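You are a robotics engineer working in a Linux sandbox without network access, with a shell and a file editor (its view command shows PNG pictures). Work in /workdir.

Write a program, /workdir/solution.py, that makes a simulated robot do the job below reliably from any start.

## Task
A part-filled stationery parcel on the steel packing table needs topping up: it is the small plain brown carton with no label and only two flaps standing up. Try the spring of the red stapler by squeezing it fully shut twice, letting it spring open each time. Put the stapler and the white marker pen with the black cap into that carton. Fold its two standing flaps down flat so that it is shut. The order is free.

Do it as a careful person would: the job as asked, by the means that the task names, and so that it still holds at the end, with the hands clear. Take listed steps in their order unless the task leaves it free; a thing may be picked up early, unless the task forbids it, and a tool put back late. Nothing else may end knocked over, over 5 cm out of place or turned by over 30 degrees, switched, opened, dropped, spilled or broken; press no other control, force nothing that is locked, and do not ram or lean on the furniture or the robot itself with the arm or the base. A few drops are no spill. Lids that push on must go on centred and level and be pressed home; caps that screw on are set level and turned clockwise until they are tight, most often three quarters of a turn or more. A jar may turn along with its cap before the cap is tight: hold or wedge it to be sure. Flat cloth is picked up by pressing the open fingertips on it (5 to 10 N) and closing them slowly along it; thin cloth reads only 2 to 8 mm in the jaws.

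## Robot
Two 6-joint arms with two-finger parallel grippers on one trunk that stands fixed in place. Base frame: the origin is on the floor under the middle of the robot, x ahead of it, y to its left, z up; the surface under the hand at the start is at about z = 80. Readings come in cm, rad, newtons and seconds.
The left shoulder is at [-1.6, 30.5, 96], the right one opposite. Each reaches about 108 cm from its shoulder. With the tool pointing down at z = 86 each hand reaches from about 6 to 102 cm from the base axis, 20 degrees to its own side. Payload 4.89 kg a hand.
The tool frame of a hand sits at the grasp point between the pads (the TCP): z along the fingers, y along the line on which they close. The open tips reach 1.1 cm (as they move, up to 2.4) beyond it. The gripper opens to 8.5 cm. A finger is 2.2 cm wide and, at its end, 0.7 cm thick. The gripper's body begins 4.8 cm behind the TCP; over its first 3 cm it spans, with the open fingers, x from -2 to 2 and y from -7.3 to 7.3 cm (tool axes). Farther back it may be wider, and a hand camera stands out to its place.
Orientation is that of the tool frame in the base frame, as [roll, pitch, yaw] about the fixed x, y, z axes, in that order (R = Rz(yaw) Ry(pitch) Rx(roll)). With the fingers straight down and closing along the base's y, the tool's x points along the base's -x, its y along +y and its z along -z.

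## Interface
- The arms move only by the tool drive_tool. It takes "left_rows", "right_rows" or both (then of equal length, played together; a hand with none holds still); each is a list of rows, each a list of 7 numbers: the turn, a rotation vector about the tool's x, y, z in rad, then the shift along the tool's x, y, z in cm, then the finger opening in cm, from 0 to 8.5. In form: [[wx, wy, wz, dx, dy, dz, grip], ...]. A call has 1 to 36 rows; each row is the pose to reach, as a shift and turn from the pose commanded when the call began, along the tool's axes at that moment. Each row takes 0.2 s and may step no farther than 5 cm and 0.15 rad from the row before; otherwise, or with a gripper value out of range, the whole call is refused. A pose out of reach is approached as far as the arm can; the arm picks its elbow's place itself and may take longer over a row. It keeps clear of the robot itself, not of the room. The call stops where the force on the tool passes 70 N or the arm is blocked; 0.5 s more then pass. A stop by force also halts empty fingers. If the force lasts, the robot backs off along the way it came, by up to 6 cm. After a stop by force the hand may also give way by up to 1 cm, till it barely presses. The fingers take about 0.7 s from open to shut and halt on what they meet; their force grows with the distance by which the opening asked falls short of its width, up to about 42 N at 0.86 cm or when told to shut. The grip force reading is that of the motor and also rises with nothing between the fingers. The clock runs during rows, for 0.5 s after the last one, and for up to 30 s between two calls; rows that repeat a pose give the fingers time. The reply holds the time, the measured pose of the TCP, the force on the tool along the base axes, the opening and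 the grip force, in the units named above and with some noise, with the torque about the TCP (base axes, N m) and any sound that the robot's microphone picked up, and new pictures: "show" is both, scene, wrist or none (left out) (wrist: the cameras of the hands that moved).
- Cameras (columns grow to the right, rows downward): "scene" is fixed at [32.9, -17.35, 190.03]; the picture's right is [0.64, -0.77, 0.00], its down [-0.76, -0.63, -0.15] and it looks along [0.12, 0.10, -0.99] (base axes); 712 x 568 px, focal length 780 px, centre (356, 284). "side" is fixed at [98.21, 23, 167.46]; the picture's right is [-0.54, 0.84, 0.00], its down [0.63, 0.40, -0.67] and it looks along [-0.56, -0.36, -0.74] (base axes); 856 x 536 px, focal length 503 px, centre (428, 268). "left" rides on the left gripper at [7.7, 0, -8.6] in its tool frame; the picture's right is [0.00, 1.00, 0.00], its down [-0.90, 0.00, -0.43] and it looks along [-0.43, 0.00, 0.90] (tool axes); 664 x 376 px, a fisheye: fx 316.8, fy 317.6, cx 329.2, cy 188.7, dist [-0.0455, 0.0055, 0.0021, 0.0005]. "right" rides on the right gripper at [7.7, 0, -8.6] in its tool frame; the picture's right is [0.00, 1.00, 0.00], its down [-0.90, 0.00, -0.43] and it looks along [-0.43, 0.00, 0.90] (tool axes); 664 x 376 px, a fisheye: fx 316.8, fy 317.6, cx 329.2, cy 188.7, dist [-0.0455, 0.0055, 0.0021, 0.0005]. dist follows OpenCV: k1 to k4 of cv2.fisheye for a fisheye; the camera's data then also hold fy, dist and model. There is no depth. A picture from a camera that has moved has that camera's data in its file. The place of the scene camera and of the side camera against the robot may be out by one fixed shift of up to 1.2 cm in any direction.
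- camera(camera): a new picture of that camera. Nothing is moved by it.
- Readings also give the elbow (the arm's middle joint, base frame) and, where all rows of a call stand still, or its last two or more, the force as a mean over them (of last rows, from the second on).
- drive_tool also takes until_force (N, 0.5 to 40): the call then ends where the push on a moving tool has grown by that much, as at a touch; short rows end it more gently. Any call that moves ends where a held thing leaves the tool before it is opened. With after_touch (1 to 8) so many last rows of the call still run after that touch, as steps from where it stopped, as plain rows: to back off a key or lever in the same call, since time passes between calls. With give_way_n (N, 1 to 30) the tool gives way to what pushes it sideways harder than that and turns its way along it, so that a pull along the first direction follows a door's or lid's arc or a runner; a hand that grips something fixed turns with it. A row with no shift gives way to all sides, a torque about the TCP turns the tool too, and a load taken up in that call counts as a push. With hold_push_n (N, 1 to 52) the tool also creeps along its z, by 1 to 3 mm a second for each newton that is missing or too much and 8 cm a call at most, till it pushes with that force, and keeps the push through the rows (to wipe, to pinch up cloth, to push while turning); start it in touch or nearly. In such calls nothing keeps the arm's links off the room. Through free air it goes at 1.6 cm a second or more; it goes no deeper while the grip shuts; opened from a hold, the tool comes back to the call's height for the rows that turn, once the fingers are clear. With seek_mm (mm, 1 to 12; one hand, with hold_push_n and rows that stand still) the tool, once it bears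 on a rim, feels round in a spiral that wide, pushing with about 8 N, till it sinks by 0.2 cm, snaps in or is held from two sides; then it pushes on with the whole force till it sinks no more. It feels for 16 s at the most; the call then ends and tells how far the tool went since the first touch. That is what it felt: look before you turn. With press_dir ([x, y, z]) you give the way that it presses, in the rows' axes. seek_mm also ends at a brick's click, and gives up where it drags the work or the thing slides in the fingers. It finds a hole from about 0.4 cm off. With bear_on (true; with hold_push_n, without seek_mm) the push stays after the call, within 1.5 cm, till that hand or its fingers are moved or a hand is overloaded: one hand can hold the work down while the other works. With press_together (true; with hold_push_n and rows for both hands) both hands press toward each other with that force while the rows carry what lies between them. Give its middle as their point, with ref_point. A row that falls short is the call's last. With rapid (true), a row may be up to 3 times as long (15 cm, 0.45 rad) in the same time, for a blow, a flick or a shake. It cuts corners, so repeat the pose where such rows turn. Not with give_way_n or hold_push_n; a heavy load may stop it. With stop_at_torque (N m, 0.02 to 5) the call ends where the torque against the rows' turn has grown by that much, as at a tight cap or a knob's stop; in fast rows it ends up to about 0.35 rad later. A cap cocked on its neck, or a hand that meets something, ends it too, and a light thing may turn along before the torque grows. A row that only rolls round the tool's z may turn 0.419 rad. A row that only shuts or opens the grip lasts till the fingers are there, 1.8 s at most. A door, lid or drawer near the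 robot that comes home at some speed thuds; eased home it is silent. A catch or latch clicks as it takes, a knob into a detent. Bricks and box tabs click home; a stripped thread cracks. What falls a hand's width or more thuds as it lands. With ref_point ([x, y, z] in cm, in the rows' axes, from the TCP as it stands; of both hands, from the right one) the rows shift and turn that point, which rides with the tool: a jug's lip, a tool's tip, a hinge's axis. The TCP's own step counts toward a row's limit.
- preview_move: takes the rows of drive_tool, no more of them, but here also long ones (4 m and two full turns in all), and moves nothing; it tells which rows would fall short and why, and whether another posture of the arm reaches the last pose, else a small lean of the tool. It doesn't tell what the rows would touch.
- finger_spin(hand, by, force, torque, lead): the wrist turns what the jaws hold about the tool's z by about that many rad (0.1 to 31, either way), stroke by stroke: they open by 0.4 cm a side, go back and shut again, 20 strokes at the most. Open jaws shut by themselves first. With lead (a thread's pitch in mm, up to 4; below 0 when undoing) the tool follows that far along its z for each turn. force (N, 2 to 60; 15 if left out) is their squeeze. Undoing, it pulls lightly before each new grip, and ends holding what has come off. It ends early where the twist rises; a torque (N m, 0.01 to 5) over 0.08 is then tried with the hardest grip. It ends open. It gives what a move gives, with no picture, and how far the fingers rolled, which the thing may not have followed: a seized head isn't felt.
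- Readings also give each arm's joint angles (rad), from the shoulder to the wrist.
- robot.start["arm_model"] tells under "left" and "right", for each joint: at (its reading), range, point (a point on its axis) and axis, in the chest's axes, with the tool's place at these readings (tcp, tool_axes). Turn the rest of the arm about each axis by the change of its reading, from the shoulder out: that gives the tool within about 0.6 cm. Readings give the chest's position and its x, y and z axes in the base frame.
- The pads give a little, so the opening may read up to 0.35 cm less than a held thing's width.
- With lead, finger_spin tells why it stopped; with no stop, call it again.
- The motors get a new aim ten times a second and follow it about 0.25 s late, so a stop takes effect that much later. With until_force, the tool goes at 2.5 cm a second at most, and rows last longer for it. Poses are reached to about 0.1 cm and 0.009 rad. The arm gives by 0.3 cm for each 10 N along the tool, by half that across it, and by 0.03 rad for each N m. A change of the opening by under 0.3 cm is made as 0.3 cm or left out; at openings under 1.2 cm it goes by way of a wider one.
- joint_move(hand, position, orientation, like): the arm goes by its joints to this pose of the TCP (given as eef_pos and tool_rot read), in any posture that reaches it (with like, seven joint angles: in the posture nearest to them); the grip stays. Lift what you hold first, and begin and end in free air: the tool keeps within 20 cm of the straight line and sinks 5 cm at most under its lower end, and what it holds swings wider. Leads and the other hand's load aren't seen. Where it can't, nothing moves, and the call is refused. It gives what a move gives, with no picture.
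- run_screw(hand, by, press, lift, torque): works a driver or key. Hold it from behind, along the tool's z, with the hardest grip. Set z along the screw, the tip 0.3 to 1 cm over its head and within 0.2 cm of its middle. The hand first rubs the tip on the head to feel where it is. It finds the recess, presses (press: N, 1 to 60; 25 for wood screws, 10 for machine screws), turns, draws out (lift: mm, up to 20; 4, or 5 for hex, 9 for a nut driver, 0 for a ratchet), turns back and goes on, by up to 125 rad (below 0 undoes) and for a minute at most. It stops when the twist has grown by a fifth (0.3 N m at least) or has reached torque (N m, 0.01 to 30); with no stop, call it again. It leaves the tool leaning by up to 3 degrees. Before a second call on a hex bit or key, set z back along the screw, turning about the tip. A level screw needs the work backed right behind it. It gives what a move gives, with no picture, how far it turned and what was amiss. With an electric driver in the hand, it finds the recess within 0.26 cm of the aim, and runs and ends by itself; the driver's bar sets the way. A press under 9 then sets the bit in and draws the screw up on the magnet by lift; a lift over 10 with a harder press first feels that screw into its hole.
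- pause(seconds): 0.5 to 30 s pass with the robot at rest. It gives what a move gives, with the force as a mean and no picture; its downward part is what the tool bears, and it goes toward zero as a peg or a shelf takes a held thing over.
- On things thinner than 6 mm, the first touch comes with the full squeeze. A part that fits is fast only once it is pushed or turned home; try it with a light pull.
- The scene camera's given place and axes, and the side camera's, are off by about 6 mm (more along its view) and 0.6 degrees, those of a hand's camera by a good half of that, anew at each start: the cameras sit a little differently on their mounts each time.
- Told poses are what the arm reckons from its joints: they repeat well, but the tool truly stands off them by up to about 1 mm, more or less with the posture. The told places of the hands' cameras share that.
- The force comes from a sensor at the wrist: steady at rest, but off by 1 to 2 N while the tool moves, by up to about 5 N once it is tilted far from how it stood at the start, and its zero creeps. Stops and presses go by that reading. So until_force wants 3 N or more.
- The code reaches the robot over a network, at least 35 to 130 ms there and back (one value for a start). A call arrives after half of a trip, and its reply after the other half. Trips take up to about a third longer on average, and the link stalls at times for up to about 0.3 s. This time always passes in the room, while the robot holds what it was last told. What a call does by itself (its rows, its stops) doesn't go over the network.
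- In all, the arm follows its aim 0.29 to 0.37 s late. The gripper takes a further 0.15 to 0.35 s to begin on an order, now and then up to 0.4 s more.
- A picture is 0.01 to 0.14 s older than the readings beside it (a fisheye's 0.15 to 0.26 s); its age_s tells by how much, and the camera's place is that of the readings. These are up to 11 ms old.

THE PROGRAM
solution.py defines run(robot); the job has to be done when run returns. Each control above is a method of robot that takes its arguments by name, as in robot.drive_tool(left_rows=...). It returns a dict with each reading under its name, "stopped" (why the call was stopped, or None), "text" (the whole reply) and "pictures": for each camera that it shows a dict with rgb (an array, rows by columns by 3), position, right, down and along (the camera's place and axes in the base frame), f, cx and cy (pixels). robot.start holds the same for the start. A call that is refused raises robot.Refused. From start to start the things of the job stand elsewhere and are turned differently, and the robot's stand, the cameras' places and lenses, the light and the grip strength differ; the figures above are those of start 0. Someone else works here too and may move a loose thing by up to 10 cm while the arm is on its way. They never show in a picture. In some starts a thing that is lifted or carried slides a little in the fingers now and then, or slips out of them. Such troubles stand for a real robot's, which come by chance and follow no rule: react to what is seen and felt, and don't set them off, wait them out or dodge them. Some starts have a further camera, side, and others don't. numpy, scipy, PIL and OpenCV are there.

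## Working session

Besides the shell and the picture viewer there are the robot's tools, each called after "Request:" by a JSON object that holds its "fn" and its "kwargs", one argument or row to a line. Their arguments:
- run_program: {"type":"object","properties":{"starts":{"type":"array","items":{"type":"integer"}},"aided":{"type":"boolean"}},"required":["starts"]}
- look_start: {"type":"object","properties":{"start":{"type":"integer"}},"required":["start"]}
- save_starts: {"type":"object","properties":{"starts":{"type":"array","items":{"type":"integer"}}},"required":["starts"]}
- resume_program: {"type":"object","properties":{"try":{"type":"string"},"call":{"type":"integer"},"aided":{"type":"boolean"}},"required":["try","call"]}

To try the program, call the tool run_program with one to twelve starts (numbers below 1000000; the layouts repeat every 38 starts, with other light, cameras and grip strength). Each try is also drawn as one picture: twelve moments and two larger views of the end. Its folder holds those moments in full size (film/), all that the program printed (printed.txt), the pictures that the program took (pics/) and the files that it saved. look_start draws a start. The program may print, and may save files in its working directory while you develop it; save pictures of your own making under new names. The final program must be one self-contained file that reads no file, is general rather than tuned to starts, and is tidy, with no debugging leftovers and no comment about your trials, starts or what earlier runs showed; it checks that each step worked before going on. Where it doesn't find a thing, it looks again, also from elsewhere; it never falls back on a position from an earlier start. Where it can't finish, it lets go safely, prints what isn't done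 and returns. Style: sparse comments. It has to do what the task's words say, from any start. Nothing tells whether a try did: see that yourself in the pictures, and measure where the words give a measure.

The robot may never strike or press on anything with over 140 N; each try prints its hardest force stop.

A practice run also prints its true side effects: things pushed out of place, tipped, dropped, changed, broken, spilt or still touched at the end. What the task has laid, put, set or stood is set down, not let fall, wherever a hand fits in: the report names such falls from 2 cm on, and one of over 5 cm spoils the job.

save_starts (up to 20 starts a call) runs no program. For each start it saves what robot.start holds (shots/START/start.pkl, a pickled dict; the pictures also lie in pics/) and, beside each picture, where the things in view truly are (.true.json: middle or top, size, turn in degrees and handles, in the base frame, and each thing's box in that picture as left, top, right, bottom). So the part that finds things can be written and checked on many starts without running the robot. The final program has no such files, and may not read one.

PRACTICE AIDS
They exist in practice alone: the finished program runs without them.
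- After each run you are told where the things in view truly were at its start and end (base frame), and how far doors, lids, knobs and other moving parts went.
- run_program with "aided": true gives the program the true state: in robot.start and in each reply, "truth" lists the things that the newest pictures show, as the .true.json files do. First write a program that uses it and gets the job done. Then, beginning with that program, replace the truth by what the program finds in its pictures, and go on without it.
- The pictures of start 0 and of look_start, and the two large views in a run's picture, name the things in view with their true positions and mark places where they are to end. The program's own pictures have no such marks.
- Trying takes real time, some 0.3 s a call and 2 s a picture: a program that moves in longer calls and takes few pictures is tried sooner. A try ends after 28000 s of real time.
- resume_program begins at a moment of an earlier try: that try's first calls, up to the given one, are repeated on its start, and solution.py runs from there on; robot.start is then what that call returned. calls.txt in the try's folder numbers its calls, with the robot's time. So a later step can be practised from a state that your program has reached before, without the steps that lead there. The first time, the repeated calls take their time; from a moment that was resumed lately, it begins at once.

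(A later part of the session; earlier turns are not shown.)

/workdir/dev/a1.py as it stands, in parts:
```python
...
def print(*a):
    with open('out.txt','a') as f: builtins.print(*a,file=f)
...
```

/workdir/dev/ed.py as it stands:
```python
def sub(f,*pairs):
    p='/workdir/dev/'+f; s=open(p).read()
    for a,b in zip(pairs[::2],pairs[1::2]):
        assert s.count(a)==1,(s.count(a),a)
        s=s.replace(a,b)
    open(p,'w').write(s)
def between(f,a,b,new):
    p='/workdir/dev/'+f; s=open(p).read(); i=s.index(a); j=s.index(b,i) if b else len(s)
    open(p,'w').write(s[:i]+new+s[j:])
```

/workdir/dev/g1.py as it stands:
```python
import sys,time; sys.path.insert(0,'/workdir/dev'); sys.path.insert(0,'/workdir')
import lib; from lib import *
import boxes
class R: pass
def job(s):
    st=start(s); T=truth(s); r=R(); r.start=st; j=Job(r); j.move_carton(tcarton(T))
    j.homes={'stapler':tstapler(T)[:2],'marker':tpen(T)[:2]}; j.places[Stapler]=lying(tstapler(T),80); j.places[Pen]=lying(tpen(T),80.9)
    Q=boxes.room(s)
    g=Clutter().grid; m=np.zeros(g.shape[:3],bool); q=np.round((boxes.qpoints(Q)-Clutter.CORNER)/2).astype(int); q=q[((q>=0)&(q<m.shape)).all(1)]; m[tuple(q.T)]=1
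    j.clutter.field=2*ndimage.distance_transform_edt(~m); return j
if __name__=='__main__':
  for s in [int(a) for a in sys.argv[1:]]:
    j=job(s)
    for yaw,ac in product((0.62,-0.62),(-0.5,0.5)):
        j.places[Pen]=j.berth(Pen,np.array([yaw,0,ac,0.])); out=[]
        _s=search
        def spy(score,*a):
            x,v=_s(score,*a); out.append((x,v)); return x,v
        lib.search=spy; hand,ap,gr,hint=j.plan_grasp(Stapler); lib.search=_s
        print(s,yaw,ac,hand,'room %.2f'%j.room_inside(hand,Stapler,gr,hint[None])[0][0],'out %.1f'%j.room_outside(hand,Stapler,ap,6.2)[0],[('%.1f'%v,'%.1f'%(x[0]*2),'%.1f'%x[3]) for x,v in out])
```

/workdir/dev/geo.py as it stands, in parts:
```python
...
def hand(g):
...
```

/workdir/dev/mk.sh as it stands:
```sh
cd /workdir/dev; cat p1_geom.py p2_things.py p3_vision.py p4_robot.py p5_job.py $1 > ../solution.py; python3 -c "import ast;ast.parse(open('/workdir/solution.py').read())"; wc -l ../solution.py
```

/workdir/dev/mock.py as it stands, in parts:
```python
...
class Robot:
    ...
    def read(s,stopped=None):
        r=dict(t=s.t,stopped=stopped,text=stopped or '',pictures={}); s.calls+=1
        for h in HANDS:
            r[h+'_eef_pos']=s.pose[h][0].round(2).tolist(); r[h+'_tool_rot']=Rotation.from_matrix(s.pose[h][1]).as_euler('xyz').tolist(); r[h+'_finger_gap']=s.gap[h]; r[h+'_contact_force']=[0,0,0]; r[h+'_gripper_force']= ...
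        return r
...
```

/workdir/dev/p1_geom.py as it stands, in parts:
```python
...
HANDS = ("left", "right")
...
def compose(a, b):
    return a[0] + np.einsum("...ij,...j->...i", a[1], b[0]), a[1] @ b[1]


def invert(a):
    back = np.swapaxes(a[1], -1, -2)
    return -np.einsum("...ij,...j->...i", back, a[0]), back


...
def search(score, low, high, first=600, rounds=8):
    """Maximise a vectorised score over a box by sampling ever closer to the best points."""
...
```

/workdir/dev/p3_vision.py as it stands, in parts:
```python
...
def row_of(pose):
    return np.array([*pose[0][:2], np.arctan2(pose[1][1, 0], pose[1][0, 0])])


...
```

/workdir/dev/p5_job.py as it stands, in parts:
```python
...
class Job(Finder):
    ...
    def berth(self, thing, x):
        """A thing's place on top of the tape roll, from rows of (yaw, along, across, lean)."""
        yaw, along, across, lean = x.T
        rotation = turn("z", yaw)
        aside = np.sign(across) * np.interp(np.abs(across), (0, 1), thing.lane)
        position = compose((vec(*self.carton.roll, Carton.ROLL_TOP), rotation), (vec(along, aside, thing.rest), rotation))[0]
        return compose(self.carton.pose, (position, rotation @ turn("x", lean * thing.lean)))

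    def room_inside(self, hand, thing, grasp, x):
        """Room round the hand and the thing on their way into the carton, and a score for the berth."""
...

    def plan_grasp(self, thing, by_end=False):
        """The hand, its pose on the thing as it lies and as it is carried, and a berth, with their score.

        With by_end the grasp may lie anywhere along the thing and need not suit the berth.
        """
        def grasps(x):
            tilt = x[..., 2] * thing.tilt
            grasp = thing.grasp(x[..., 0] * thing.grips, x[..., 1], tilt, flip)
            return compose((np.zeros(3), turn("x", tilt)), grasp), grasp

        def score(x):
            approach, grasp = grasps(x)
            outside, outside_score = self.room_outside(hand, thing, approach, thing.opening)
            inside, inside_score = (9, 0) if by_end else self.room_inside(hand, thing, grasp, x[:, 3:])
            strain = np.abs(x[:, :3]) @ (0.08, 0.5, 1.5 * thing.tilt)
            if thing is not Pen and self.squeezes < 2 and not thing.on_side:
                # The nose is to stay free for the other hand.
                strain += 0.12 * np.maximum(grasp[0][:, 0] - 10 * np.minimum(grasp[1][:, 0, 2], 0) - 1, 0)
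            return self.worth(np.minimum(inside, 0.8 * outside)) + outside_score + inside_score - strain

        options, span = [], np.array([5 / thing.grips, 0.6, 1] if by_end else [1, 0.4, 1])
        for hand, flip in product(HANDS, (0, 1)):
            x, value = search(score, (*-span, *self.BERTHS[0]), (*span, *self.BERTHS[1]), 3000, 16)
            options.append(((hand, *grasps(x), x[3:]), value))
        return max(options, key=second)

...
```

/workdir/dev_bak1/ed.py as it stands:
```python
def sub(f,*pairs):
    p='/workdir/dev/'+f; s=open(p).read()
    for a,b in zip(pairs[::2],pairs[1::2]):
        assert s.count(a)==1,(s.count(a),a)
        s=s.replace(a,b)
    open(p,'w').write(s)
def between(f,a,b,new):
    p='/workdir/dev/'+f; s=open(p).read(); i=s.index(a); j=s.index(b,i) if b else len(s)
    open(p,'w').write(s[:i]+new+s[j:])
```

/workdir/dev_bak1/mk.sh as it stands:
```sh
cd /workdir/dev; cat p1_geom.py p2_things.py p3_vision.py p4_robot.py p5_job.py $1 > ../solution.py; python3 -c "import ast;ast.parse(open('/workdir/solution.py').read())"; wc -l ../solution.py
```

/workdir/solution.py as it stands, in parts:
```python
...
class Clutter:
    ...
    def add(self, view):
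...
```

```bash
cd /workdir; for s in 36 329 330 16 20 7; do echo "== $s"; grep -h "^ *!\|gap \|= False\|< .* False\|plan_berth\|> lost\|> put_back\|cpu" runs/032_start$s/out.txt | grep -v "'heard: thud'\]\|row 1[0-9] .* the force on the tool changed\|straight.* 101\.9" | cut -c1-170; done; grep -v "refit\|fit_carton\|merge\|  pic \|^ *pic \|still_there.*True\|confirm\|close_in\|fit_flaps" runs/032_start16/out.txt | sed -n '/> pack stapler/,/> shut_carton/p' | cut -c1-200
```

```text
== 36
  plan_berth left [ 2.62 -0.58  0.01  1.  ] = (([ 49.76 -40.01  86.5 ]) 1.10)
  straight left [ 52.33 -40.52  88.33] = False
      gap 4.52 F [ 3.   6.9 -1.6] other 3.51 now 9.0 pivot [-5.68 -0.05  2.27] handle [ 4.32 -0.02  5.38]
      gap 5.47 F [ 4.4  5.4 -3.7] other 3.51 now 5.3 pivot [-5.63 -0.08  2.36] handle [ 4.32 -0.01  5.31]
      gap 4.52 F [ 1.9  6.5 -0.4] other 3.51 now 9.0 pivot [-5.67 -0.12  2.34] handle [ 4.26 -0.06  5.33]
      gap 5.47 F [ 4.2  5.  -2.5] other 3.51 now 4.6 pivot [-5.7  -0.04  2.33] handle [ 4.26 -0.07  5.32]
  plan_berth right [-0.58 -1.14 -0.29 -0.41] = (([ 49.91 -36.29  85.6 ]) 0.67)
END carton [ 50.86 -37.61   0.08] [-0.26  0.02] {'right': array([ 0.14, -0.52, -0.24])} cpu 44
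== 329
  plan_berth left [2.42 0.95 0.86 0.85] = (([ 48.05 -37.1   86.5 ]) 1.17)
      gap 4.47 F [-1.5  3.8  3.3] other 3.57 now 9.0 pivot [-5.68 -0.06  2.4 ] handle [4.31 0.1  5.55]
      gap 5.43 F [3.2 1.5 0.4] other 3.57 now 4.0 pivot [-5.68 -0.11  2.51] handle [4.26 0.1  5.51]
      gap 4.47 F [-0.2  1.1  5.7] other 3.57 now 9.0 pivot [-5.68 -0.04  2.49] handle [4.31 0.12 5.41]
      gap 5.4 F [ 1.8  0.2 -1.8] other 3.57 now 4.0 pivot [-5.74 -0.05  2.56] handle [4.31 0.04 5.44]
  plan_berth right [ 2.42 -0.29 -0.48 -0.66] = (([ 51.46 -35.02  85.6 ]) 1.01)
END carton [ 50.59 -35.68   0.07] [ 0.01 -0.  ] {'right': array([0.54, 0.47, 0.22])} cpu 43
== 330
  plan_berth left [-2.42  1.04 -0.26 -0.44] = (([43.39 -6.13 86.5 ]) 1.13)
      gap 4.53 F [-0.7 -1.1  3.8] other 3.57 now 9.0 pivot [-6.13  0.07  2.35] handle [3.85 0.01 5.52]
      gap 5.49 F [-1.3 -2.9 -1. ] other 3.57 now 3.6 pivot [-6.04  0.14  2.39] handle [ 3.81 -0.02  5.48]
      gap 4.47 F [-0.4 -2.6  3.5] other 3.51 now 9.0 pivot [-6.17  0.02  2.38] handle [ 3.88 -0.    5.49]
      gap 5.43 F [-1.8 -3.2 -1.2] other 3.51 now 3.7 pivot [-6.11  0.07  2.44] handle [ 3.8  -0.04  5.47]
  plan_berth left [ 2.43 -1.05 -0.57  0.78] = (([47.39 -4.23 85.6 ]) 1.19)
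END carton [45.7  -4.48  0.07] [0.02 0.01] {'left': array([ 0.22, -0.06, -0.03]), 'right': array([0.23, 0.1 , 0.05])} cpu 54
== 16
  plan_berth left [2.45 0.27 0.78 0.91] = (([ 53.71 -40.78  86.5 ]) 0.85)
      gap 4.54 F [1.  5.6 2.7] other 3.53 now 9.0 pivot [-5.91 -0.04  2.41] handle [ 4.02 -0.02  5.48]
      gap 5.47 F [ 3.6  4.  -1.1] other 3.53 now 4.5 pivot [-5.95 -0.05  2.36] handle [3.94 0.04 5.47]
      gap 4.54 F [0.  6.  3.6] other 3.53 now 9.0 pivot [-5.9  -0.    2.41] handle [ 4.   -0.06  5.45]
      gap 5.47 F [ 3.3  3.6 -1.2] other 3.53 now 3.6 pivot [-5.94  0.01  2.39] handle [4.02 0.04 5.39]
  plan_berth right [-0.88 -0.86 -0.5  -0.61] = (([ 54.12 -38.5   85.6 ]) -0.07)
  ! t=248 right [54.26, -38.63, 92.15] [1.1, -0.5, 1.8] 3.53 ["stopped in row 8 (right hand): the force on the tool changed by as much as was asked; the commanded pose no
  straight right [ 54.19 -38.58  90.46] = False
END carton [ 55.56 -38.46   0.08] [-0.02  0.02] {'left': array([-0.33, -0.12, -0.06]), 'right': array([ 0.05, -0.3 , -0.14])} cpu 44
== 20
  plan_berth left [-2.43  0.93 -0.43 -0.66] = (([53.32 -8.07 86.5 ]) 1.39)
      gap 4.45 F [-4.5  0.6  0. ] other 3.52 now 9.0 pivot [-5.97 -0.05  2.34] handle [3.91 0.06 5.47]
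      gap 5.45 F [-1.2 -2.2 -2.9] other 3.52 now 3.9 pivot [-5.94 -0.03  2.39] handle [3.95 0.06 5.47]
      gap 4.45 F [-2.4  2.1  0.3] other 3.52 now 9.0 pivot [-6.02 -0.05  2.37] handle [3.95 0.05 5.48]
      gap 5.4 F [-0.3 -1.9 -3.9] other 3.52 now 3.6 pivot [-5.98 -0.02  2.43] handle [4.01 0.06 5.48]
  plan_berth left [ 0.65  0.77 -0.69 -0.62] = (([ 57.22 -10.11  85.6 ]) 1.15)
END carton [55.71 -9.37  0.07] [-0.   -0.03] {'left': array([0.53, 0.06, 0.03]), 'right': array([ 0.5 , -0.26, -0.13])} cpu 48
== 7
  plan_berth left [ 2.6  -0.49  0.17  1.  ] = (([ 55.14 -37.05  86.5 ]) 1.21)
      gap 4.45 F [1.5 5.3 1.1] other 3.53 now 9.0 pivot [-6.06  0.11  2.31] handle [3.88 0.06 5.39]
      gap 5.4 F [ 2.2  2.6 -2.2] other 3.53 now 5.1 pivot [-6.04 -0.    2.34] handle [3.87 0.1  5.43]
      gap 4.45 F [1.1 5.2 2.7] other 3.53 now 9.0 pivot [-6.05  0.07  2.4 ] handle [3.89 0.11 5.42]
      gap 5.4 F [ 4.   1.2 -0.4] other 3.53 now 5.1 pivot [-6.14  0.07  2.35] handle [3.88 0.09 5.42]
  plan_berth right [-0.53 -1.49  0.45  0.86] = (([ 54.8  -32.96  85.6 ]) 0.84)
END carton [ 55.67 -34.54   0.07] [0.03 0.01] {'right': array([ 0.08, -0.04, -0.02])} cpu 42
> pack stapler t=141
 plan_grasp stapler = ((right ([0.11 0.   4.81]) ([0.11 0.   4.81]) [-0.88 -0.86 -0.5  -0.61]) 0.28)
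 > pick_up right stapler ([0.11 0.   4.81]) ([0.11 0.   4.81]) t=141
 < pick_up True
 > try_spring right t=177
  > meet right t=177
   plan_meetings right = ((([57.16 -9.69 85.04]) ([56.5   0.64 96.52]) ([54.12 -6.73 88.7 ])) (([55.43 -9.43 84.66]) ([54.9   0.71 95.96]) ([52.14 -6.48 88.1 ])) (([57.1  -6.55 88.89]) ([ 54.45   3.46
   > squeeze left stapler t=199
    ! t=202 left [53.7, -6.89, 89.2] [2.2, 6.2, 2.9] 4.54 ['heard: thud']
    grip_force left = 41.40
    # truth stapler [55.5, -9.8, 81.6] -153.0 -> [55.5, -10.8, 86.5] -68.0 57
      gap 4.54 F [1.  5.6 2.7] other 3.53 now 9.0 pivot [-5.91 -0.04  2.41] handle [ 4.02 -0.02  5.48]
    clamps_shut left = True
    grip_force left = 2.10
    # truth stapler [55.5, -10.8, 86.5] -68.0 -> [55.8, -10.6, 86.4] -71.0 54
      gap 5.47 F [ 3.6  4.  -1.1] other 3.53 now 4.5 pivot [-5.95 -0.05  2.36] handle [3.94 0.04 5.47]
   < squeeze True
   > squeeze left stapler t=210
    ! t=212 left [53.74, -6.79, 89.28] [-0.2, 5.3, 3.1] 4.54 ['heard: thud']
    grip_force left = 41.90
    # truth stapler [55.8, -10.6, 86.4] -71.0 -> [55.6, -10.9, 86.5] -68.0 56
      gap 4.54 F [0.  6.  3.6] other 3.53 now 9.0 pivot [-5.9  -0.    2.41] handle [ 4.   -0.06  5.45]
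    clamps_shut left = True
    grip_force left = 2.40
    # truth stapler [55.6, -10.9, 86.5] -68.0 -> [55.8, -10.5, 86.3] -72.0 53
      gap 5.47 F [ 3.3  3.6 -1.2] other 3.53 now 3.6 pivot [-5.94  0.01  2.39] handle [4.02 0.04 5.39]
   < squeeze True
  < meet None
 < try_spring True
 > stow right [-0.88 -0.86 -0.5  -0.61] t=230
  plan_berth right [-0.88 -0.86 -0.5  -0.61] = (([ 54.12 -38.5   85.6 ]) -0.07)
  # truth stapler [55.8, -10.5, 86.3] -72.0 -> [54.0, -38.5, 104.0] 135.0 1
  ! t=248 right [54.26, -38.63, 92.15] [1.1, -0.5, 1.8] 3.53 ["stopped in row 8 (right hand): the force on the tool changed by as much as was asked; the commanded pose now lies on the row's line, as f
  straight right [ 54.19 -38.58  90.46] = False
  > let_go_inside right ([ 54.12 -38.5   85.6 ]) t=248
   # truth stapler [54.0, -38.5, 104.0] 135.0 -> [53.3, -39.6, 88.1] 132.0 22
   # truth marker pen [53.9, -40.7, 86.5] 145.0 -> [52.8, -42.1, 86.5] 147.0 1
   packed stapler = (([ 54.02 -38.95  85.6 ]) 0.77)
  < let_go_inside None
 < stow None
< pack None
> shut_carton  t=258
```

```bash
cd /workdir/dev; cat > x1.py <<'EOF'
from ed import *
sub('p5_job.py',
'''        for hand, flip in product(HANDS, (0, 1)):
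            x, value = search(score, (*-span, *self.BERTHS[0]), (*span, *self.BERTHS[1]), 3000, 16)
''','''        for hand, flip, (low, high) in product(HANDS, (0, 1), self.berth_ranges(thing)):
            x, value = search(score, (*-span, *low), (*span, *high), 3000 if thing is Pen else 1200, 14)
''',
'''    def plan_grasp(self, thing, by_end=False):
''','''    def berth_ranges(self, thing):
        """The whole range of berths, and for the stapler the narrow ones alongside the marker, either way round."""
        ranges = [self.BERTHS]
        if thing is not Pen:
            x, y, yaw = row_of(compose(invert(self.carton.pose), self.places[Pen]))
            side = np.sign((self.carton.roll - (x, y)) @ (-np.sin(yaw), np.cos(yaw)))
            for way, across in ((yaw, side), (yaw + np.pi, -side)):
                ranges.append(((way - 0.2, -1.5, min(across, 0), 0), (way + 0.2, 1.5, max(across, 0), 0)))
        return ranges

    def plan_grasp(self, thing, by_end=False):
''')
EOF
cp p5_job.py /tmp/p5_before.py
cat > g2.py <<'EOF'
from g1 import *
for s in [int(a) for a in sys.argv[1:]]:
    j=job(s)
    for x in ([2.45,0.27,0.78,0],[-0.62,0,.5,0],[0.62,0.5,-.5,0]):
        j.places[Pen]=j.berth(Pen,np.array(x)); o=[]; t=time.time()
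        for k in range(4):
            (hand,ap,gr,hint),v=j.plan_grasp(Stapler); o.append('%s %.2f/%.2f'%(hand[0],v,j.room_inside(hand,Stapler,gr,hint[None])[0][0]))
        print(s,x,o,'%.1fs'%((time.time()-t)/4),flush=True)
EOF
run(){ OMP_NUM_THREADS=1 python3 g2.py 16 7 > /tmp/g1 & OMP_NUM_THREADS=1 python3 g2.py 36 25 > /tmp/g2; wait; cat /tmp/g1 /tmp/g2; }; run; python3 x1.py; echo; run
```

```text
Traceback (most recent call last):
  File "/workdir/dev/g2.py", line 3, in <module>
    j=job(s)
  File "/workdir/dev/g1.py", line 6, in job
    st=start(s); T=truth(s); r=R(); r.start=st; j=Job(r); j.move_carton(tcarton(T))
                                                                        ~~~~~~~^^^
  File "/workdir/dev/lib.py", line 12, in tcarton
    f,b=T['plain parcel carton front flap'],T['plain parcel carton back flap']
        ~^^^^^^^^^^^^^^^^^^^^^^^^^^^^^^^^^^
KeyError: 'plain parcel carton front flap'
Traceback (most recent call last):
  File "/workdir/dev/g2.py", line 3, in <module>
    j=job(s)
  File "/workdir/dev/g1.py", line 6, in job
    st=start(s); T=truth(s); r=R(); r.start=st; j=Job(r); j.move_carton(tcarton(T))
                                                                        ~~~~~~~^^^
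  File "/workdir/dev/lib.py", line 12, in tcarton
    f,b=T['plain parcel carton front flap'],T['plain parcel carton back flap']
        ~^^^^^^^^^^^^^^^^^^^^^^^^^^^^^^^^^^
KeyError: 'plain parcel carton front flap'
Traceback (most recent call last):
  File "/workdir/dev/g2.py", line 3, in <module>
    j=job(s)
  File "/workdir/dev/g1.py", line 6, in job
    st=start(s); T=truth(s); r=R(); r.start=st; j=Job(r); j.move_carton(tcarton(T))
                                                                        ~~~~~~~^^^
  File "/workdir/dev/lib.py", line 12, in tcarton
    f,b=T['plain parcel carton front flap'],T['plain parcel carton back flap']
        ~^^^^^^^^^^^^^^^^^^^^^^^^^^^^^^^^^^
KeyError: 'plain parcel carton front flap'
Traceback (most recent call last):
  File "/workdir/dev/g2.py", line 3, in <module>
    j=job(s)
  File "/workdir/dev/g1.py", line 6, in job
    st=start(s); T=truth(s); r=R(); r.start=st; j=Job(r); j.move_carton(tcarton(T))
                                                                        ~~~~~~~^^^
  File "/workdir/dev/lib.py", line 12, in tcarton
    f,b=T['plain parcel carton front flap'],T['plain parcel carton back flap']
        ~^^^^^^^^^^^^^^^^^^^^^^^^^^^^^^^^^^
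KeyError: 'plain parcel carton front flap'
```

```bash
cd /workdir; run(){ OMP_NUM_THREADS=1 python3 dev/g2.py 16 7 > /tmp/g1 & OMP_NUM_THREADS=1 python3 dev/g2.py 36 25 > /tmp/g2; wait; cat /tmp/g1 /tmp/g2; }; cp dev/p5_job.py /tmp/p5_after.py; cp /tmp/p5_before.py dev/p5_job.py; run; cp /tmp/p5_after.py dev/p5_job.py; echo; run
```

```text
16 [2.45, 0.27, 0.78, 0] ['r 1.33/0.84', 'r 1.31/0.84', 'r 1.20/0.79', 'r 1.28/0.83'] 3.6s
16 [-0.62, 0, 0.5, 0] ['r 1.57/0.96', 'r 1.59/0.97', 'r 1.59/0.97', 'r 1.60/0.98'] 3.3s
16 [0.62, 0.5, -0.5, 0] ['r 0.26/-0.07', 'r 0.27/-0.07', 'r 0.27/-0.07', 'r 0.27/-0.07'] 3.1s
7 [2.45, 0.27, 0.78, 0] ['r 0.98/0.79', 'r 1.05/0.77', 'r 1.03/0.72', 'r 0.99/0.68'] 3.4s
7 [-0.62, 0, 0.5, 0] ['r 1.41/0.95', 'r 1.46/1.00', 'r 1.42/0.96', 'r 1.45/0.98'] 3.5s
7 [0.62, 0.5, -0.5, 0] ['r 0.10/-0.07', 'r 0.10/-0.07', 'r 0.81/0.74', 'r 0.93/0.78'] 3.5s
36 [2.45, 0.27, 0.78, 0] ['r 1.13/0.82', 'r 1.12/0.82', 'r 1.13/0.83', 'r 1.12/0.81'] 3.1s
36 [-0.62, 0, 0.5, 0] ['r 1.49/0.98', 'r 1.50/0.99', 'r 1.49/0.97', 'r 1.50/0.98'] 3.0s
36 [0.62, 0.5, -0.5, 0] ['r 0.13/-0.08', 'r 0.13/-0.08', 'r 0.13/-0.08', 'r 0.13/-0.08'] 2.9s
25 [2.45, 0.27, 0.78, 0] ['r 1.89/1.06', 'r 1.87/0.96', 'r 1.95/1.15', 'r 1.95/1.08'] 3.2s
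25 [-0.62, 0, 0.5, 0] ['r 2.04/1.20', 'r 2.04/1.20', 'r 2.05/1.17', 'r 2.03/1.21'] 3.6s
25 [0.62, 0.5, -0.5, 0] ['r 1.71/0.94', 'r 1.70/0.94', 'r 1.73/0.94', 'r 1.73/0.94'] 3.7s

16 [2.45, 0.27, 0.78, 0] ['r 1.33/0.85', 'r 1.37/0.86', 'r 1.36/0.86', 'r 1.36/0.86'] 6.0s
16 [-0.62, 0, 0.5, 0] ['r 1.61/0.99', 'r 1.61/0.99', 'r 1.62/0.99', 'r 1.62/0.99'] 5.9s
16 [0.62, 0.5, -0.5, 0] ['r 0.26/-0.08', 'r 0.27/-0.07', 'r 0.25/-0.07', 'r 0.27/-0.07'] 6.2s
7 [2.45, 0.27, 0.78, 0] ['r 1.07/0.81', 'r 1.07/0.75', 'r 1.09/0.83', 'r 1.09/0.82'] 6.6s
7 [-0.62, 0, 0.5, 0] ['r 1.49/1.01', 'r 1.48/1.01', 'r 1.49/1.01', 'r 1.49/1.02'] 5.9s
7 [0.62, 0.5, -0.5, 0] ['r 1.02/0.81', 'r 1.01/0.80', 'r 1.00/0.80', 'r 1.02/0.81'] 5.7s
36 [2.45, 0.27, 0.78, 0] ['r 1.16/0.82', 'r 1.17/0.83', 'r 1.14/0.82', 'r 1.17/0.83'] 6.2s
36 [-0.62, 0, 0.5, 0] ['r 1.52/1.01', 'r 1.53/1.01', 'r 1.53/1.01', 'r 1.53/1.01'] 6.1s
36 [0.62, 0.5, -0.5, 0] ['r 0.35/0.60', 'r 0.34/0.58', 'r 0.35/0.59', 'r 0.35/0.58'] 6.2s
25 [2.45, 0.27, 0.78, 0] ['r 1.96/1.09', 'r 1.96/1.09', 'r 1.96/1.10', 'r 1.95/1.08'] 6.1s
25 [-0.62, 0, 0.5, 0] ['r 2.06/1.19', 'r 2.06/1.19', 'r 2.04/1.20', 'r 2.04/1.20'] 6.0s
25 [0.62, 0.5, -0.5, 0] ['r 1.75/0.96', 'r 1.75/0.96', 'r 1.72/0.95', 'r 1.74/0.96'] 5.7s
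```

```bash
cd /workdir; grep -h "packed marker\|plan_berth left\|truth marker\|plan_grasp" runs/032_start16/out.txt | cut -c1-170; for d in runs/03[12]* runs/029*; do grep -h "let_go_inside.*\[\|packed marker" $d/out.txt | head -2 | tr -s ' ' | tr '\n' ' ' | cut -c1-150; echo; done
```

```text
plan_grasp stapler = ((right ([-0.15  0.    4.77]) ([-0.15  0.    4.77]) [-0.86 -0.81 -0.5  -0.09]) 0.26)
plan_grasp stapler = ((right ([0.06 0.   4.79]) ([0.06 0.   4.79]) [-0.71 -0.7  -0.58 -0.52]) 0.99)
plan_grasp stapler = ((right ([0.02 0.   4.79]) ([0.02 0.   4.79]) [-0.87 -0.75 -0.51 -0.16]) 0.24)
plan_grasp stapler = ((right ([0.03 0.   4.8 ]) ([0.03 0.   4.8 ]) [-0.88 -0.83 -0.51 -0.23]) 0.29)
 plan_grasp marker = ((left ([-1.7  -0.12  2.03]) ([-1.7   0.    2.03]) [2.45 0.27 0.78 0.91]) 1.41)
  plan_berth left [2.45 0.27 0.78 0.91] = (([ 53.71 -40.78  86.5 ]) 0.85)
  # truth marker pen [61.2, 8.1, 80.9] -104.0 -> [54.0, -40.7, 103.2] 146.0 16
   # truth marker pen [54.0, -40.7, 103.2] 146.0 -> [53.9, -40.7, 86.5] 145.0 18
   packed marker = (([ 53.75 -40.71  86.5 ]) 0.55)
 plan_grasp stapler = ((right ([0.11 0.   4.81]) ([0.11 0.   4.81]) [-0.88 -0.86 -0.5  -0.61]) 0.28)
   # truth marker pen [53.9, -40.7, 86.5] 145.0 -> [52.8, -42.1, 86.5] 147.0 1
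 # truth marker pen [52.8, -42.1, 86.5] 147.0 -> [53.2, -42.0, 86.4] 147.0 36
 > let_go_inside left ([ 66.27 -19.05 86.5 ]) t=126  packed marker = (([ 65.89 -19.63 86.5 ]) 0.44) 

 > let_go_inside left ([ 57.93 -25.74 86.5 ]) t=104  packed marker = (([ 57.52 -25.83 86.5 ]) 0.59) 

 > let_go_inside left ([47.67 -2.63 86.5 ]) t=96  packed marker = (([47.5 -2.67 86.5 ]) 0.61) 

 > let_go_inside right ([ 51.5 -33.31 86.5 ]) t=144  packed marker = (([ 51.64 -33.2 86.5 ]) 0.65) 

 > let_go_inside left ([46.28 -1.95 86.5 ]) t=97  packed marker = (([45.59 -1.48 86.5 ]) 0.62) 

 > let_go_inside left ([ 53.27 -39.12 86.5 ]) t=198  packed marker = (([ 52.59 -39.51 86.5 ]) 0.57) 

 > let_go_inside left ([ 53.71 -40.78 86.5 ]) t=131  packed marker = (([ 53.75 -40.71 86.5 ]) 0.55) 

 > let_go_inside left ([53.32 -8.07 86.5 ]) t=122  packed marker = (([52.58 -8.14 86.5 ]) 0.61) 

 > let_go_inside left ([ 48.05 -37.1 86.5 ]) t=118  packed marker = (([ 47.48 -37.09 86.5 ]) 0.64) 

 > let_go_inside left ([43.39 -6.13 86.5 ]) t=119  packed marker = (([42.8 -5.77 86.5 ]) 0.64) 

 > let_go_inside left ([ 49.76 -40.01 86.5 ]) t=113  packed marker = (([ 49.92 -40.23 86.5 ]) 0.59) 

 > let_go_inside left ([ 55.14 -37.05 86.5 ]) t=110  packed marker = (([ 58.58 -38.77 86.5 ]) 0.52) 

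 > let_go_inside left ([48.25 1.07 86.5 ]) t=109  packed marker = (([48.19 0.89 86.5 ]) 0.66) 

 > let_go_inside left ([ 49.37 -37.46 86.5 ]) t=98  packed marker = (([ 49.23 -36.99 86.5 ]) 0.55) 

 > let_go_inside left ([ 50.86 -16.21 86.5 ]) t=151  packed marker = (([ 50.7 -16.66 86.5 ]) 0.62) 

 > let_go_inside left ([ 52.81 -39.15 86.5 ]) t=94  packed marker = (([ 52.12 -39.72 86.5 ]) 0.56) 

 > let_go_inside left ([ 48.83 -13.06 86.5 ]) t=112  packed marker = (([ 48.38 -13.75 86.5 ]) 0.54) 

 > let_go_inside left ([ 58.41 -35.82 86.5 ]) t=95  packed marker = (([ 58.01 -35.83 86.5 ]) 0.60) 
```

```bash
cd /workdir; sh dev/mk.sh; python3 - <<'EOF'
import ast,re,collections
s=open('solution.py').read(); t=ast.parse(s)
names=collections.Counter(re.findall(r'[A-Za-z_]\w*',s))
defs=set()
for n in ast.walk(t):
    if isinstance(n,(ast.FunctionDef,ast.ClassDef)): defs.add(n.name)
    if isinstance(n,ast.Name) and isinstance(n.ctx,ast.Store): defs.add(n.id)
    if isinstance(n,ast.Attribute) and isinstance(n.ctx,ast.Store): defs.add(n.attr)
print([d for d in defs if names[d]<2])
for f in ast.walk(t):
    if isinstance(f,ast.FunctionDef):
        st={n.id for n in ast.walk(f) if isinstance(n,ast.Name) and isinstance(n.ctx,ast.Store)}|{a.arg for a in f.args.args}
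        ld={n.id for n in ast.walk(f) if isinstance(n,ast.Name) and isinstance(n.ctx,ast.Load)}
        if st-ld-{'_','self'}: print(f.name,st-ld-{'_','self'})
print(max(map(len,s.splitlines())),[i+1 for i,l in enumerate(s.splitlines()) if len(l)>135])
EOF
sed -n '/^class Job/,/# -- packing/p' solution.py
```

```text
1443 ../solution.py
['run']
fallen_stapler {'ease', 'base', 'spheres', 'grips', 'cover', 'opening', 'clear', 'on_side', 'widths', 'release'}
grasp {'tilt'}
grasp {'tilt'}
142 [116, 747, 893, 1286]
class Job(Finder):
    HOVER, SLANT = 17.0, 0.62
    BERTHS = (-np.pi, -1.5, -1, -1), (np.pi, 1.5, 1, 1)

    def __init__(self, robot):
        super().__init__(robot)
        self.todo = ["pack the marker", "pack the stapler", "fold the flaps shut"]
        self.mishaps = dict.fromkeys(HANDS, 0)
        self.squeezes, self.homes, self.lanes = 0, {}, np.zeros((2, 2))

    def work(self):
        self.locate(Carton)
        for thing in (Pen, Stapler):
            self.homes[thing.name] = self.places[self.locate(thing)][0][:2]
        self.rate_lanes()
        self.pack(Pen)
        self.todo.remove("pack the marker")
        self.kinds[Stapler.name] += FALLEN
        self.pack(Stapler)
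        self.todo.remove("pack the stapler")
        self.shut_carton()
        self.todo.remove("fold the flaps shut")

    def withdraw(self):
        for hand in HANDS:
            if self.held[hand]:
                self.put_back(hand)
            self.rise(hand, 26)
        for hand in HANDS:
            self.park(hand)

    # -- choosing a hand and a grasp

    def room_outside(self, hand, thing, grasp, gap):
        """Room round the hand as it comes down on the thing, and a score for it."""
        pose = compose(self.places[thing], grasp)
        low = self.clearance(hand, raised(pose, (0, 5)), hand_spheres(gap), thing)
        high = self.clearance(hand, raised(pose, (11,)), hand_spheres(OPEN), thing)
        known, clutter = np.concatenate([low, high], -1).min(-1)
        known = np.minimum(known, self.room_to_parked(hand, raised(pose, (11,)))[..., 0])
        reach = norm(self.places[thing][0] - self.arms[hand].base)
        value = 0.1 * np.minimum(known, 3) + 0.2 * (np.minimum(clutter, 3) + np.clip(clutter, -4, 0))
        return known, value - 0.003 * reach - 0.25 * self.mishaps[hand]

    def berth(self, thing, x):
        """A thing's place on top of the tape roll, from rows of (yaw, along, across, lean)."""
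        yaw, along, across, lean = x.T
        rotation = turn("z", yaw)
        aside = np.sign(across) * np.interp(np.abs(across), (0, 1), thing.lane)
        position = compose((vec(*self.carton.roll, Carton.ROLL_TOP), rotation), (vec(along, aside, thing.rest), rotation))[0]
        return compose(self.carton.pose, (position, rotation @ turn("x", lean * thing.lean)))

    def room_inside(self, hand, thing, grasp, x):
        """Room round the hand and the thing on their way into the carton, and a score for the berth."""
        place, heights = self.berth(thing, x), (0, 3, 6, 10, self.HOVER)
        tool = hand_spheres(np.mean(thing.widths) + thing.release)
        known = self.clearance(hand, raised(compose(place, grasp), heights), tool, thing)[0].min(-1)
        points, radii = carry(raised(place, heights), thing.spheres[:, :3]), thing.spheres[:, 3]
        known = np.minimum(known, (self.carton.distance(points) - radii).min((1, 2)))
        # Where no lane is free, the thing is rather to rest on the one packed before it than to graze the carton.
        beside = (self.distance(points, thing) - radii).min((1, 2))
        grazing = np.maximum(0.9 - known, 0)
        return np.minimum(known, np.maximum(beside, 0.05 * beside)), (self.lane_score(x) if thing is Pen else 0) - 2 * grazing

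    def lane_score(self, x):
        """A marker on the slant beside the middle leaves the stapler a lane."""
        yaw, _, across, lean = x.T
        askew = np.maximum(np.abs(np.arcsin(np.abs(np.sin(yaw))) - self.SLANT) - 0.1, 0)
        return self.lanes[1 * (np.tan(yaw) > 0), 1 * (across * np.cos(yaw) > 0)] - 8 * askew - 0.24 * np.abs(lean)

    def rate_lanes(self):
        """Score the marker's two slants and two sides by how well the stapler could follow it."""
        place = self.places[Pen]
        for slant, side in np.ndindex(2, 2):
            self.places[Pen] = self.berth(Pen, np.array([(2 * slant - 1) * self.SLANT, 0, side - 0.5, 0]))
            self.lanes[slant, side] = self.plan_grasp(Stapler)[1]
        self.places[Pen] = place

    @staticmethod
    def worth(room):
        return np.minimum(room, 1.2) + 0.3 * np.minimum(room, 2.5)

    def berth_ranges(self, thing):
        """The whole range of berths, and for the stapler the narrow ones alongside the marker, either way round."""
        ranges = [self.BERTHS]
        if thing is not Pen:
            x, y, yaw = row_of(compose(invert(self.carton.pose), self.places[Pen]))
            side = np.sign((self.carton.roll - (x, y)) @ (-np.sin(yaw), np.cos(yaw)))
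            for way, across in ((yaw, side), (yaw + np.pi, -side)):
                ranges.append(((way - 0.2, -1.5, min(across, 0), 0), (way + 0.2, 1.5, max(across, 0), 0)))
        return ranges

    def plan_grasp(self, thing, by_end=False):
        """The hand, its pose on the thing as it lies and as it is carried, and a berth, with their score.

        With by_end the grasp may lie anywhere along the thing and need not suit the berth.
        """
        def grasps(x):
            tilt = x[..., 2] * thing.tilt
            grasp = thing.grasp(x[..., 0] * thing.grips, x[..., 1], tilt, flip)
            return compose((np.zeros(3), turn("x", tilt)), grasp), grasp

        def score(x):
            approach, grasp = grasps(x)
            outside, outside_score = self.room_outside(hand, thing, approach, thing.opening)
            inside, inside_score = (9, 0) if by_end else self.room_inside(hand, thing, grasp, x[:, 3:])
            strain = np.abs(x[:, :3]) @ (0.08, 0.5, 1.5 * thing.tilt)
            if thing is not Pen and self.squeezes < 2 and not thing.on_side:
                # The nose is to stay free for the other hand.
                strain += 0.12 * np.maximum(grasp[0][:, 0] - 10 * np.minimum(grasp[1][:, 0, 2], 0) - 1, 0)
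            return self.worth(np.minimum(inside, 0.8 * outside)) + outside_score + inside_score - strain

        options, span = [], np.array([5 / thing.grips, 0.6, 1] if by_end else [1, 0.4, 1])
        for hand, flip, (low, high) in product(HANDS, (0, 1), self.berth_ranges(thing)):
            x, value = search(score, (*-span, *low), (*span, *high), 3000 if thing is Pen else 1200, 14)
            options.append(((hand, *grasps(x), x[3:]), value))
        return max(options, key=second)

    def plan_berth(self, hand, hint):
        thing, grasp = self.held[hand]

        def score(x):
            room, value = self.room_inside(hand, thing, grasp, x)
            return self.worth(room) + value

        span = np.array([0.3, 0.6, 0.4, 0.4])
        close = np.clip([hint - span, hint + span], (-9, *self.BERTHS[0][1:]), (9, *self.BERTHS[1][1:]))
        x = max((search(score, *box) for box in (close, self.BERTHS)), key=second)[0]
        return self.berth(thing, x), self.room_inside(hand, thing, grasp, x[None])[0][0]

    def close_in(self, hand, thing, grasp, gap):
        """Hover just over the grasp, looking twice on the way; False if that failed or the thing has moved."""
        self.engage(hand)
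        position, rotation = compose(self.places[thing], grasp)
        if not self.travel(hand, (position + 11 * UP, rotation)):
            self.mishaps[hand] += 1
            return False
        if not self.still_there(hand, thing):
            return False
        position, rotation = compose(self.places[thing], grasp)
        self.grip[hand] = gap
        if not self.straight(hand, position + 4.5 * UP, rotation, step=0.5, hold=2, until_force=7):
            self.mishaps[hand] += 1
        elif self.still_there(hand, thing):
            return True
        self.rise(hand, 16)
        return False

    # -- squeezing

    def try_spring(self, hand):
        """See to the squeezes that the held stapler still needs; False if it is on the table again instead."""
        thing, _ = self.held[hand]
        if self.squeezes < 2 and not thing.on_side:
            self.meet(hand)
        if not self.holding(hand):
            self.lost(hand)
        elif self.squeezes < 2:
            self.mishaps[hand] += 1
            self.trace(thing, self.put_back(hand))
        return self.held[hand] is not None

    def meet(self, hand):
        """Hold the stapler out by its sides, at the first place that the other hand can come to."""
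        thing, grasp = self.held[hand]
        helper, met = other_hand(hand), False
        for place, ready, bite in self.plan_meetings(hand):
            if not met and self.holding(hand) and self.travel(hand, compose(place, grasp)):
                self.places[thing] = place
                met = self.holding(hand) and self.travel(helper, ready)
                if met:
                    self.squeeze_nose(hand, ready, bite)
                self.park(helper)
                del self.places[thing]

    def squeeze_nose(self, hand, ready, bite):
        """The other hand comes from ready to bite, squeezes the stapler that this hand holds, and goes back."""
        thing, helper = self.held[hand][0], other_hand(hand)
        if self.holding(hand) and self.straight(helper, *bite, step=0.5, until_force=5):
            # The held half stays where it is, so the jaws shut on a middle nearer to it.
            self.straight(helper, bite[0] + 0.7 * self.places[thing][1][:, 2], bite[1], step=0.3)
            while self.squeezes < 2 and self.holding(hand) and self.squeeze(helper, thing):
                pass
            self.straight(helper, *bite, step=0.3)
        self.straight(helper, *ready, step=1.0)

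    def plan_meetings(self, hand):
        """Places for the stapler low over the free table, the best first, with the other hand's poses before and at it."""
        thing, grasp = self.held[hand]
        helper, jaws = other_hand(hand), hand_spheres(OPEN)
        corners = np.array([self.homes[Stapler.name], self.homes[Pen.name], self.carton.pose[0][:2]])

        def poses(x):
            along, inward, height, yaw, pitch, roll, swing = x.T
            rotation = turn("z", yaw) @ turn("y", pitch) @ turn("x", roll)
            lowest = (rotation[..., 2, :] @ thing.spheres[:, :3].T - thing.spheres[:, 3]).min(-1)
            spot = vec((1 - along) * (1 - inward), along * (1 - inward), inward) @ corners
            place = vec(*spot.T, TABLE + height - lowest), rotation
            position, rotation = compose(place, thing.bite(swing, flip))
            return place, (position - 11 * rotation[..., 2], rotation), (position, rotation)

        def rooms(x):
            place, ready, bite = poses(x)
            stances = [(hand, compose(place, grasp), hand_spheres(self.gap(hand)))]
            stances += [(helper, (bite[0] + share * (ready[0] - bite[0]), bite[1]), jaws) for share in (0, 0.4, 1)]
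            known, clutter = np.min([self.clearance(*stance) for stance in stances], 0)
            bodies = [self.arms[side].spheres(pose, tool)[:2] for side, pose, tool in stances]
            floor = np.min([low_room(*body, place[0]) for body in bodies], 0)
            apart = np.min([room_between(*bodies[0], *body) - margin for body, margin in zip(bodies[1:], (0, 0, 2))], 0)
            return known, floor, apart, clutter

        def score(x):
            shortfall = np.maximum(np.array([4, 3.5, 2.5, 4])[:, None] - rooms(x), 0)
            # Should it slip, it is to fall a short way, and far from the table's edge and from the carton.
            middle = carry(poses(x)[0], vec(0, 0, 2.5)[None])[:, 0]
            exposed = np.maximum(corners[2, 0] - middle[:, 0], 0) + np.maximum(13 - self.carton.distance(middle), 0)
            return -np.array([0.5, 1, 2, 0.2]) @ shortfall ** 2 - 0.15 * middle[:, 2] - 0.1 * exposed

        options = []
        for flip in (0, 1, 0, 1):
            x, value = search(score, (0, 0, 2, -np.pi, -1, -1.1, -1.6), (1, 0.4, 14, np.pi, 0.2, 1.1, 1.6), 1500, 14)
            if np.min(rooms(x[None])[:3]) > 0.7:
                options.append((poses(x), value))
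        return [meeting for meeting, _ in sorted(options, key=second, reverse=True)]

    def clamps_shut(self, hand):
        """Whether the jaws bear hard on something as thick as the shut stapler."""
        return self.grip_force(hand) > 15 and Stapler.shut[0] < self.gap(hand) < Stapler.shut[1]

    def squeeze(self, hand, thing):
        """One squeeze. It counts if the stapler shut fully and its spring then followed the opening jaws."""
        self.fingers(hand, 0)
        worked = self.clamps_shut(hand)
        self.fingers(hand, self.gap(hand) + thing.ease)
        worked = worked and self.grip_force(hand) > 0.5
        self.fingers(hand, OPEN)
        self.squeezes += worked
        return worked

    def take_hold(self, hand, thing):
        """Shut the jaws. A stapler on its side is squeezed by this very grip, so that is left for the last squeeze."""
        if thing.on_side and self.squeezes == 0:
            self.squeeze(hand, thing)
        self.fingers(hand, 0)
        self.squeezes += thing.on_side and self.clamps_shut(hand)

    # -- packing
```

```bash
cd /workdir; sh dev/mk.sh; wc -l solution.py; python -c "import ast;ast.parse(open('solution.py').read())"; awk 'length>135{print FILENAME": "FNR": "length}' solution.py; grep -n "open(\|truth\|pickle\|trace" solution.py | head; ls runs | tail -5
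```

```text
1443 ../solution.py
1443 solution.py
solution.py: 116: 142
solution.py: 747: 138
solution.py: 893: 139
solution.py: 1286: 138
1160:            self.trace(thing, self.put_back(hand))
1338:        self.trace(thing, place)
1351:            self.trace(thing, place)
1360:        self.trace(thing, place)
1362:    def trace(self, thing, place):
032_start20
032_start329
032_start330
032_start36
032_start7
```

```bash
cd /workdir; for n in 116 747 893 1286; do sed -n "${n}p" solution.py; done; sed -n 1,40p solution.py
```

```text
    HAND = ((0, 0, -11), (0, 0, -27), 4.3), ((0, -5, -6.3), (0, 5, -6.3), 3.8), ((-4, 0, -10), (8, 0, -10), 3), ((0, -3, -1), (0, 3, -1), 3.2)
        return np.min([(segment_distance(points, a, b) - radii).min(-1) - radius for a, b, radius in other.capsules(other.parked)], 0) - 4
                value += 0.2 * np.minimum(self.carton.distance(sight).min(0), 6) + 0.1 * np.minimum(self.clutter.distance(sight).min(0), 4)
            poses = tips - tip_reach(0) * along, np.tile(np.column_stack([np.cross(side * ahead, along), side * ahead, along]), (3, 1, 1))
"""Try the stapler's spring, pack the stapler and the marker into the small carton, fold it shut.

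Lengths are in cm and angles in rad, in the robot's base frame. A pose is a pair (position, rotation matrix).
"""
from itertools import product

import cv2
import numpy as np
from scipy import ndimage
from scipy.spatial.transform import Rotation, Slerp

HANDS = ("left", "right")
TABLE, TRUNK = 80.0, 10.0
NEAREST, FARTHEST = (18, -75), (95, 80)
UP = np.array([0.0, 0.0, 1.0])
FLIP = np.diag([1.0, -1.0, -1.0])
OPEN = 8.5
HAND_CAMERA = np.array([7.7, 0.0, -8.6])
RNG = np.random.default_rng(0)


class Stuck(Exception):
    """The job cannot go on."""


# ---------------------------------------------------------------- geometry

def second(pair):
    return pair[1]


def norm(v):
    return np.sqrt(dot(v, v))


def dot(a, b):
    return np.einsum("...i,...i->...", a, b)


def unit(v):
```

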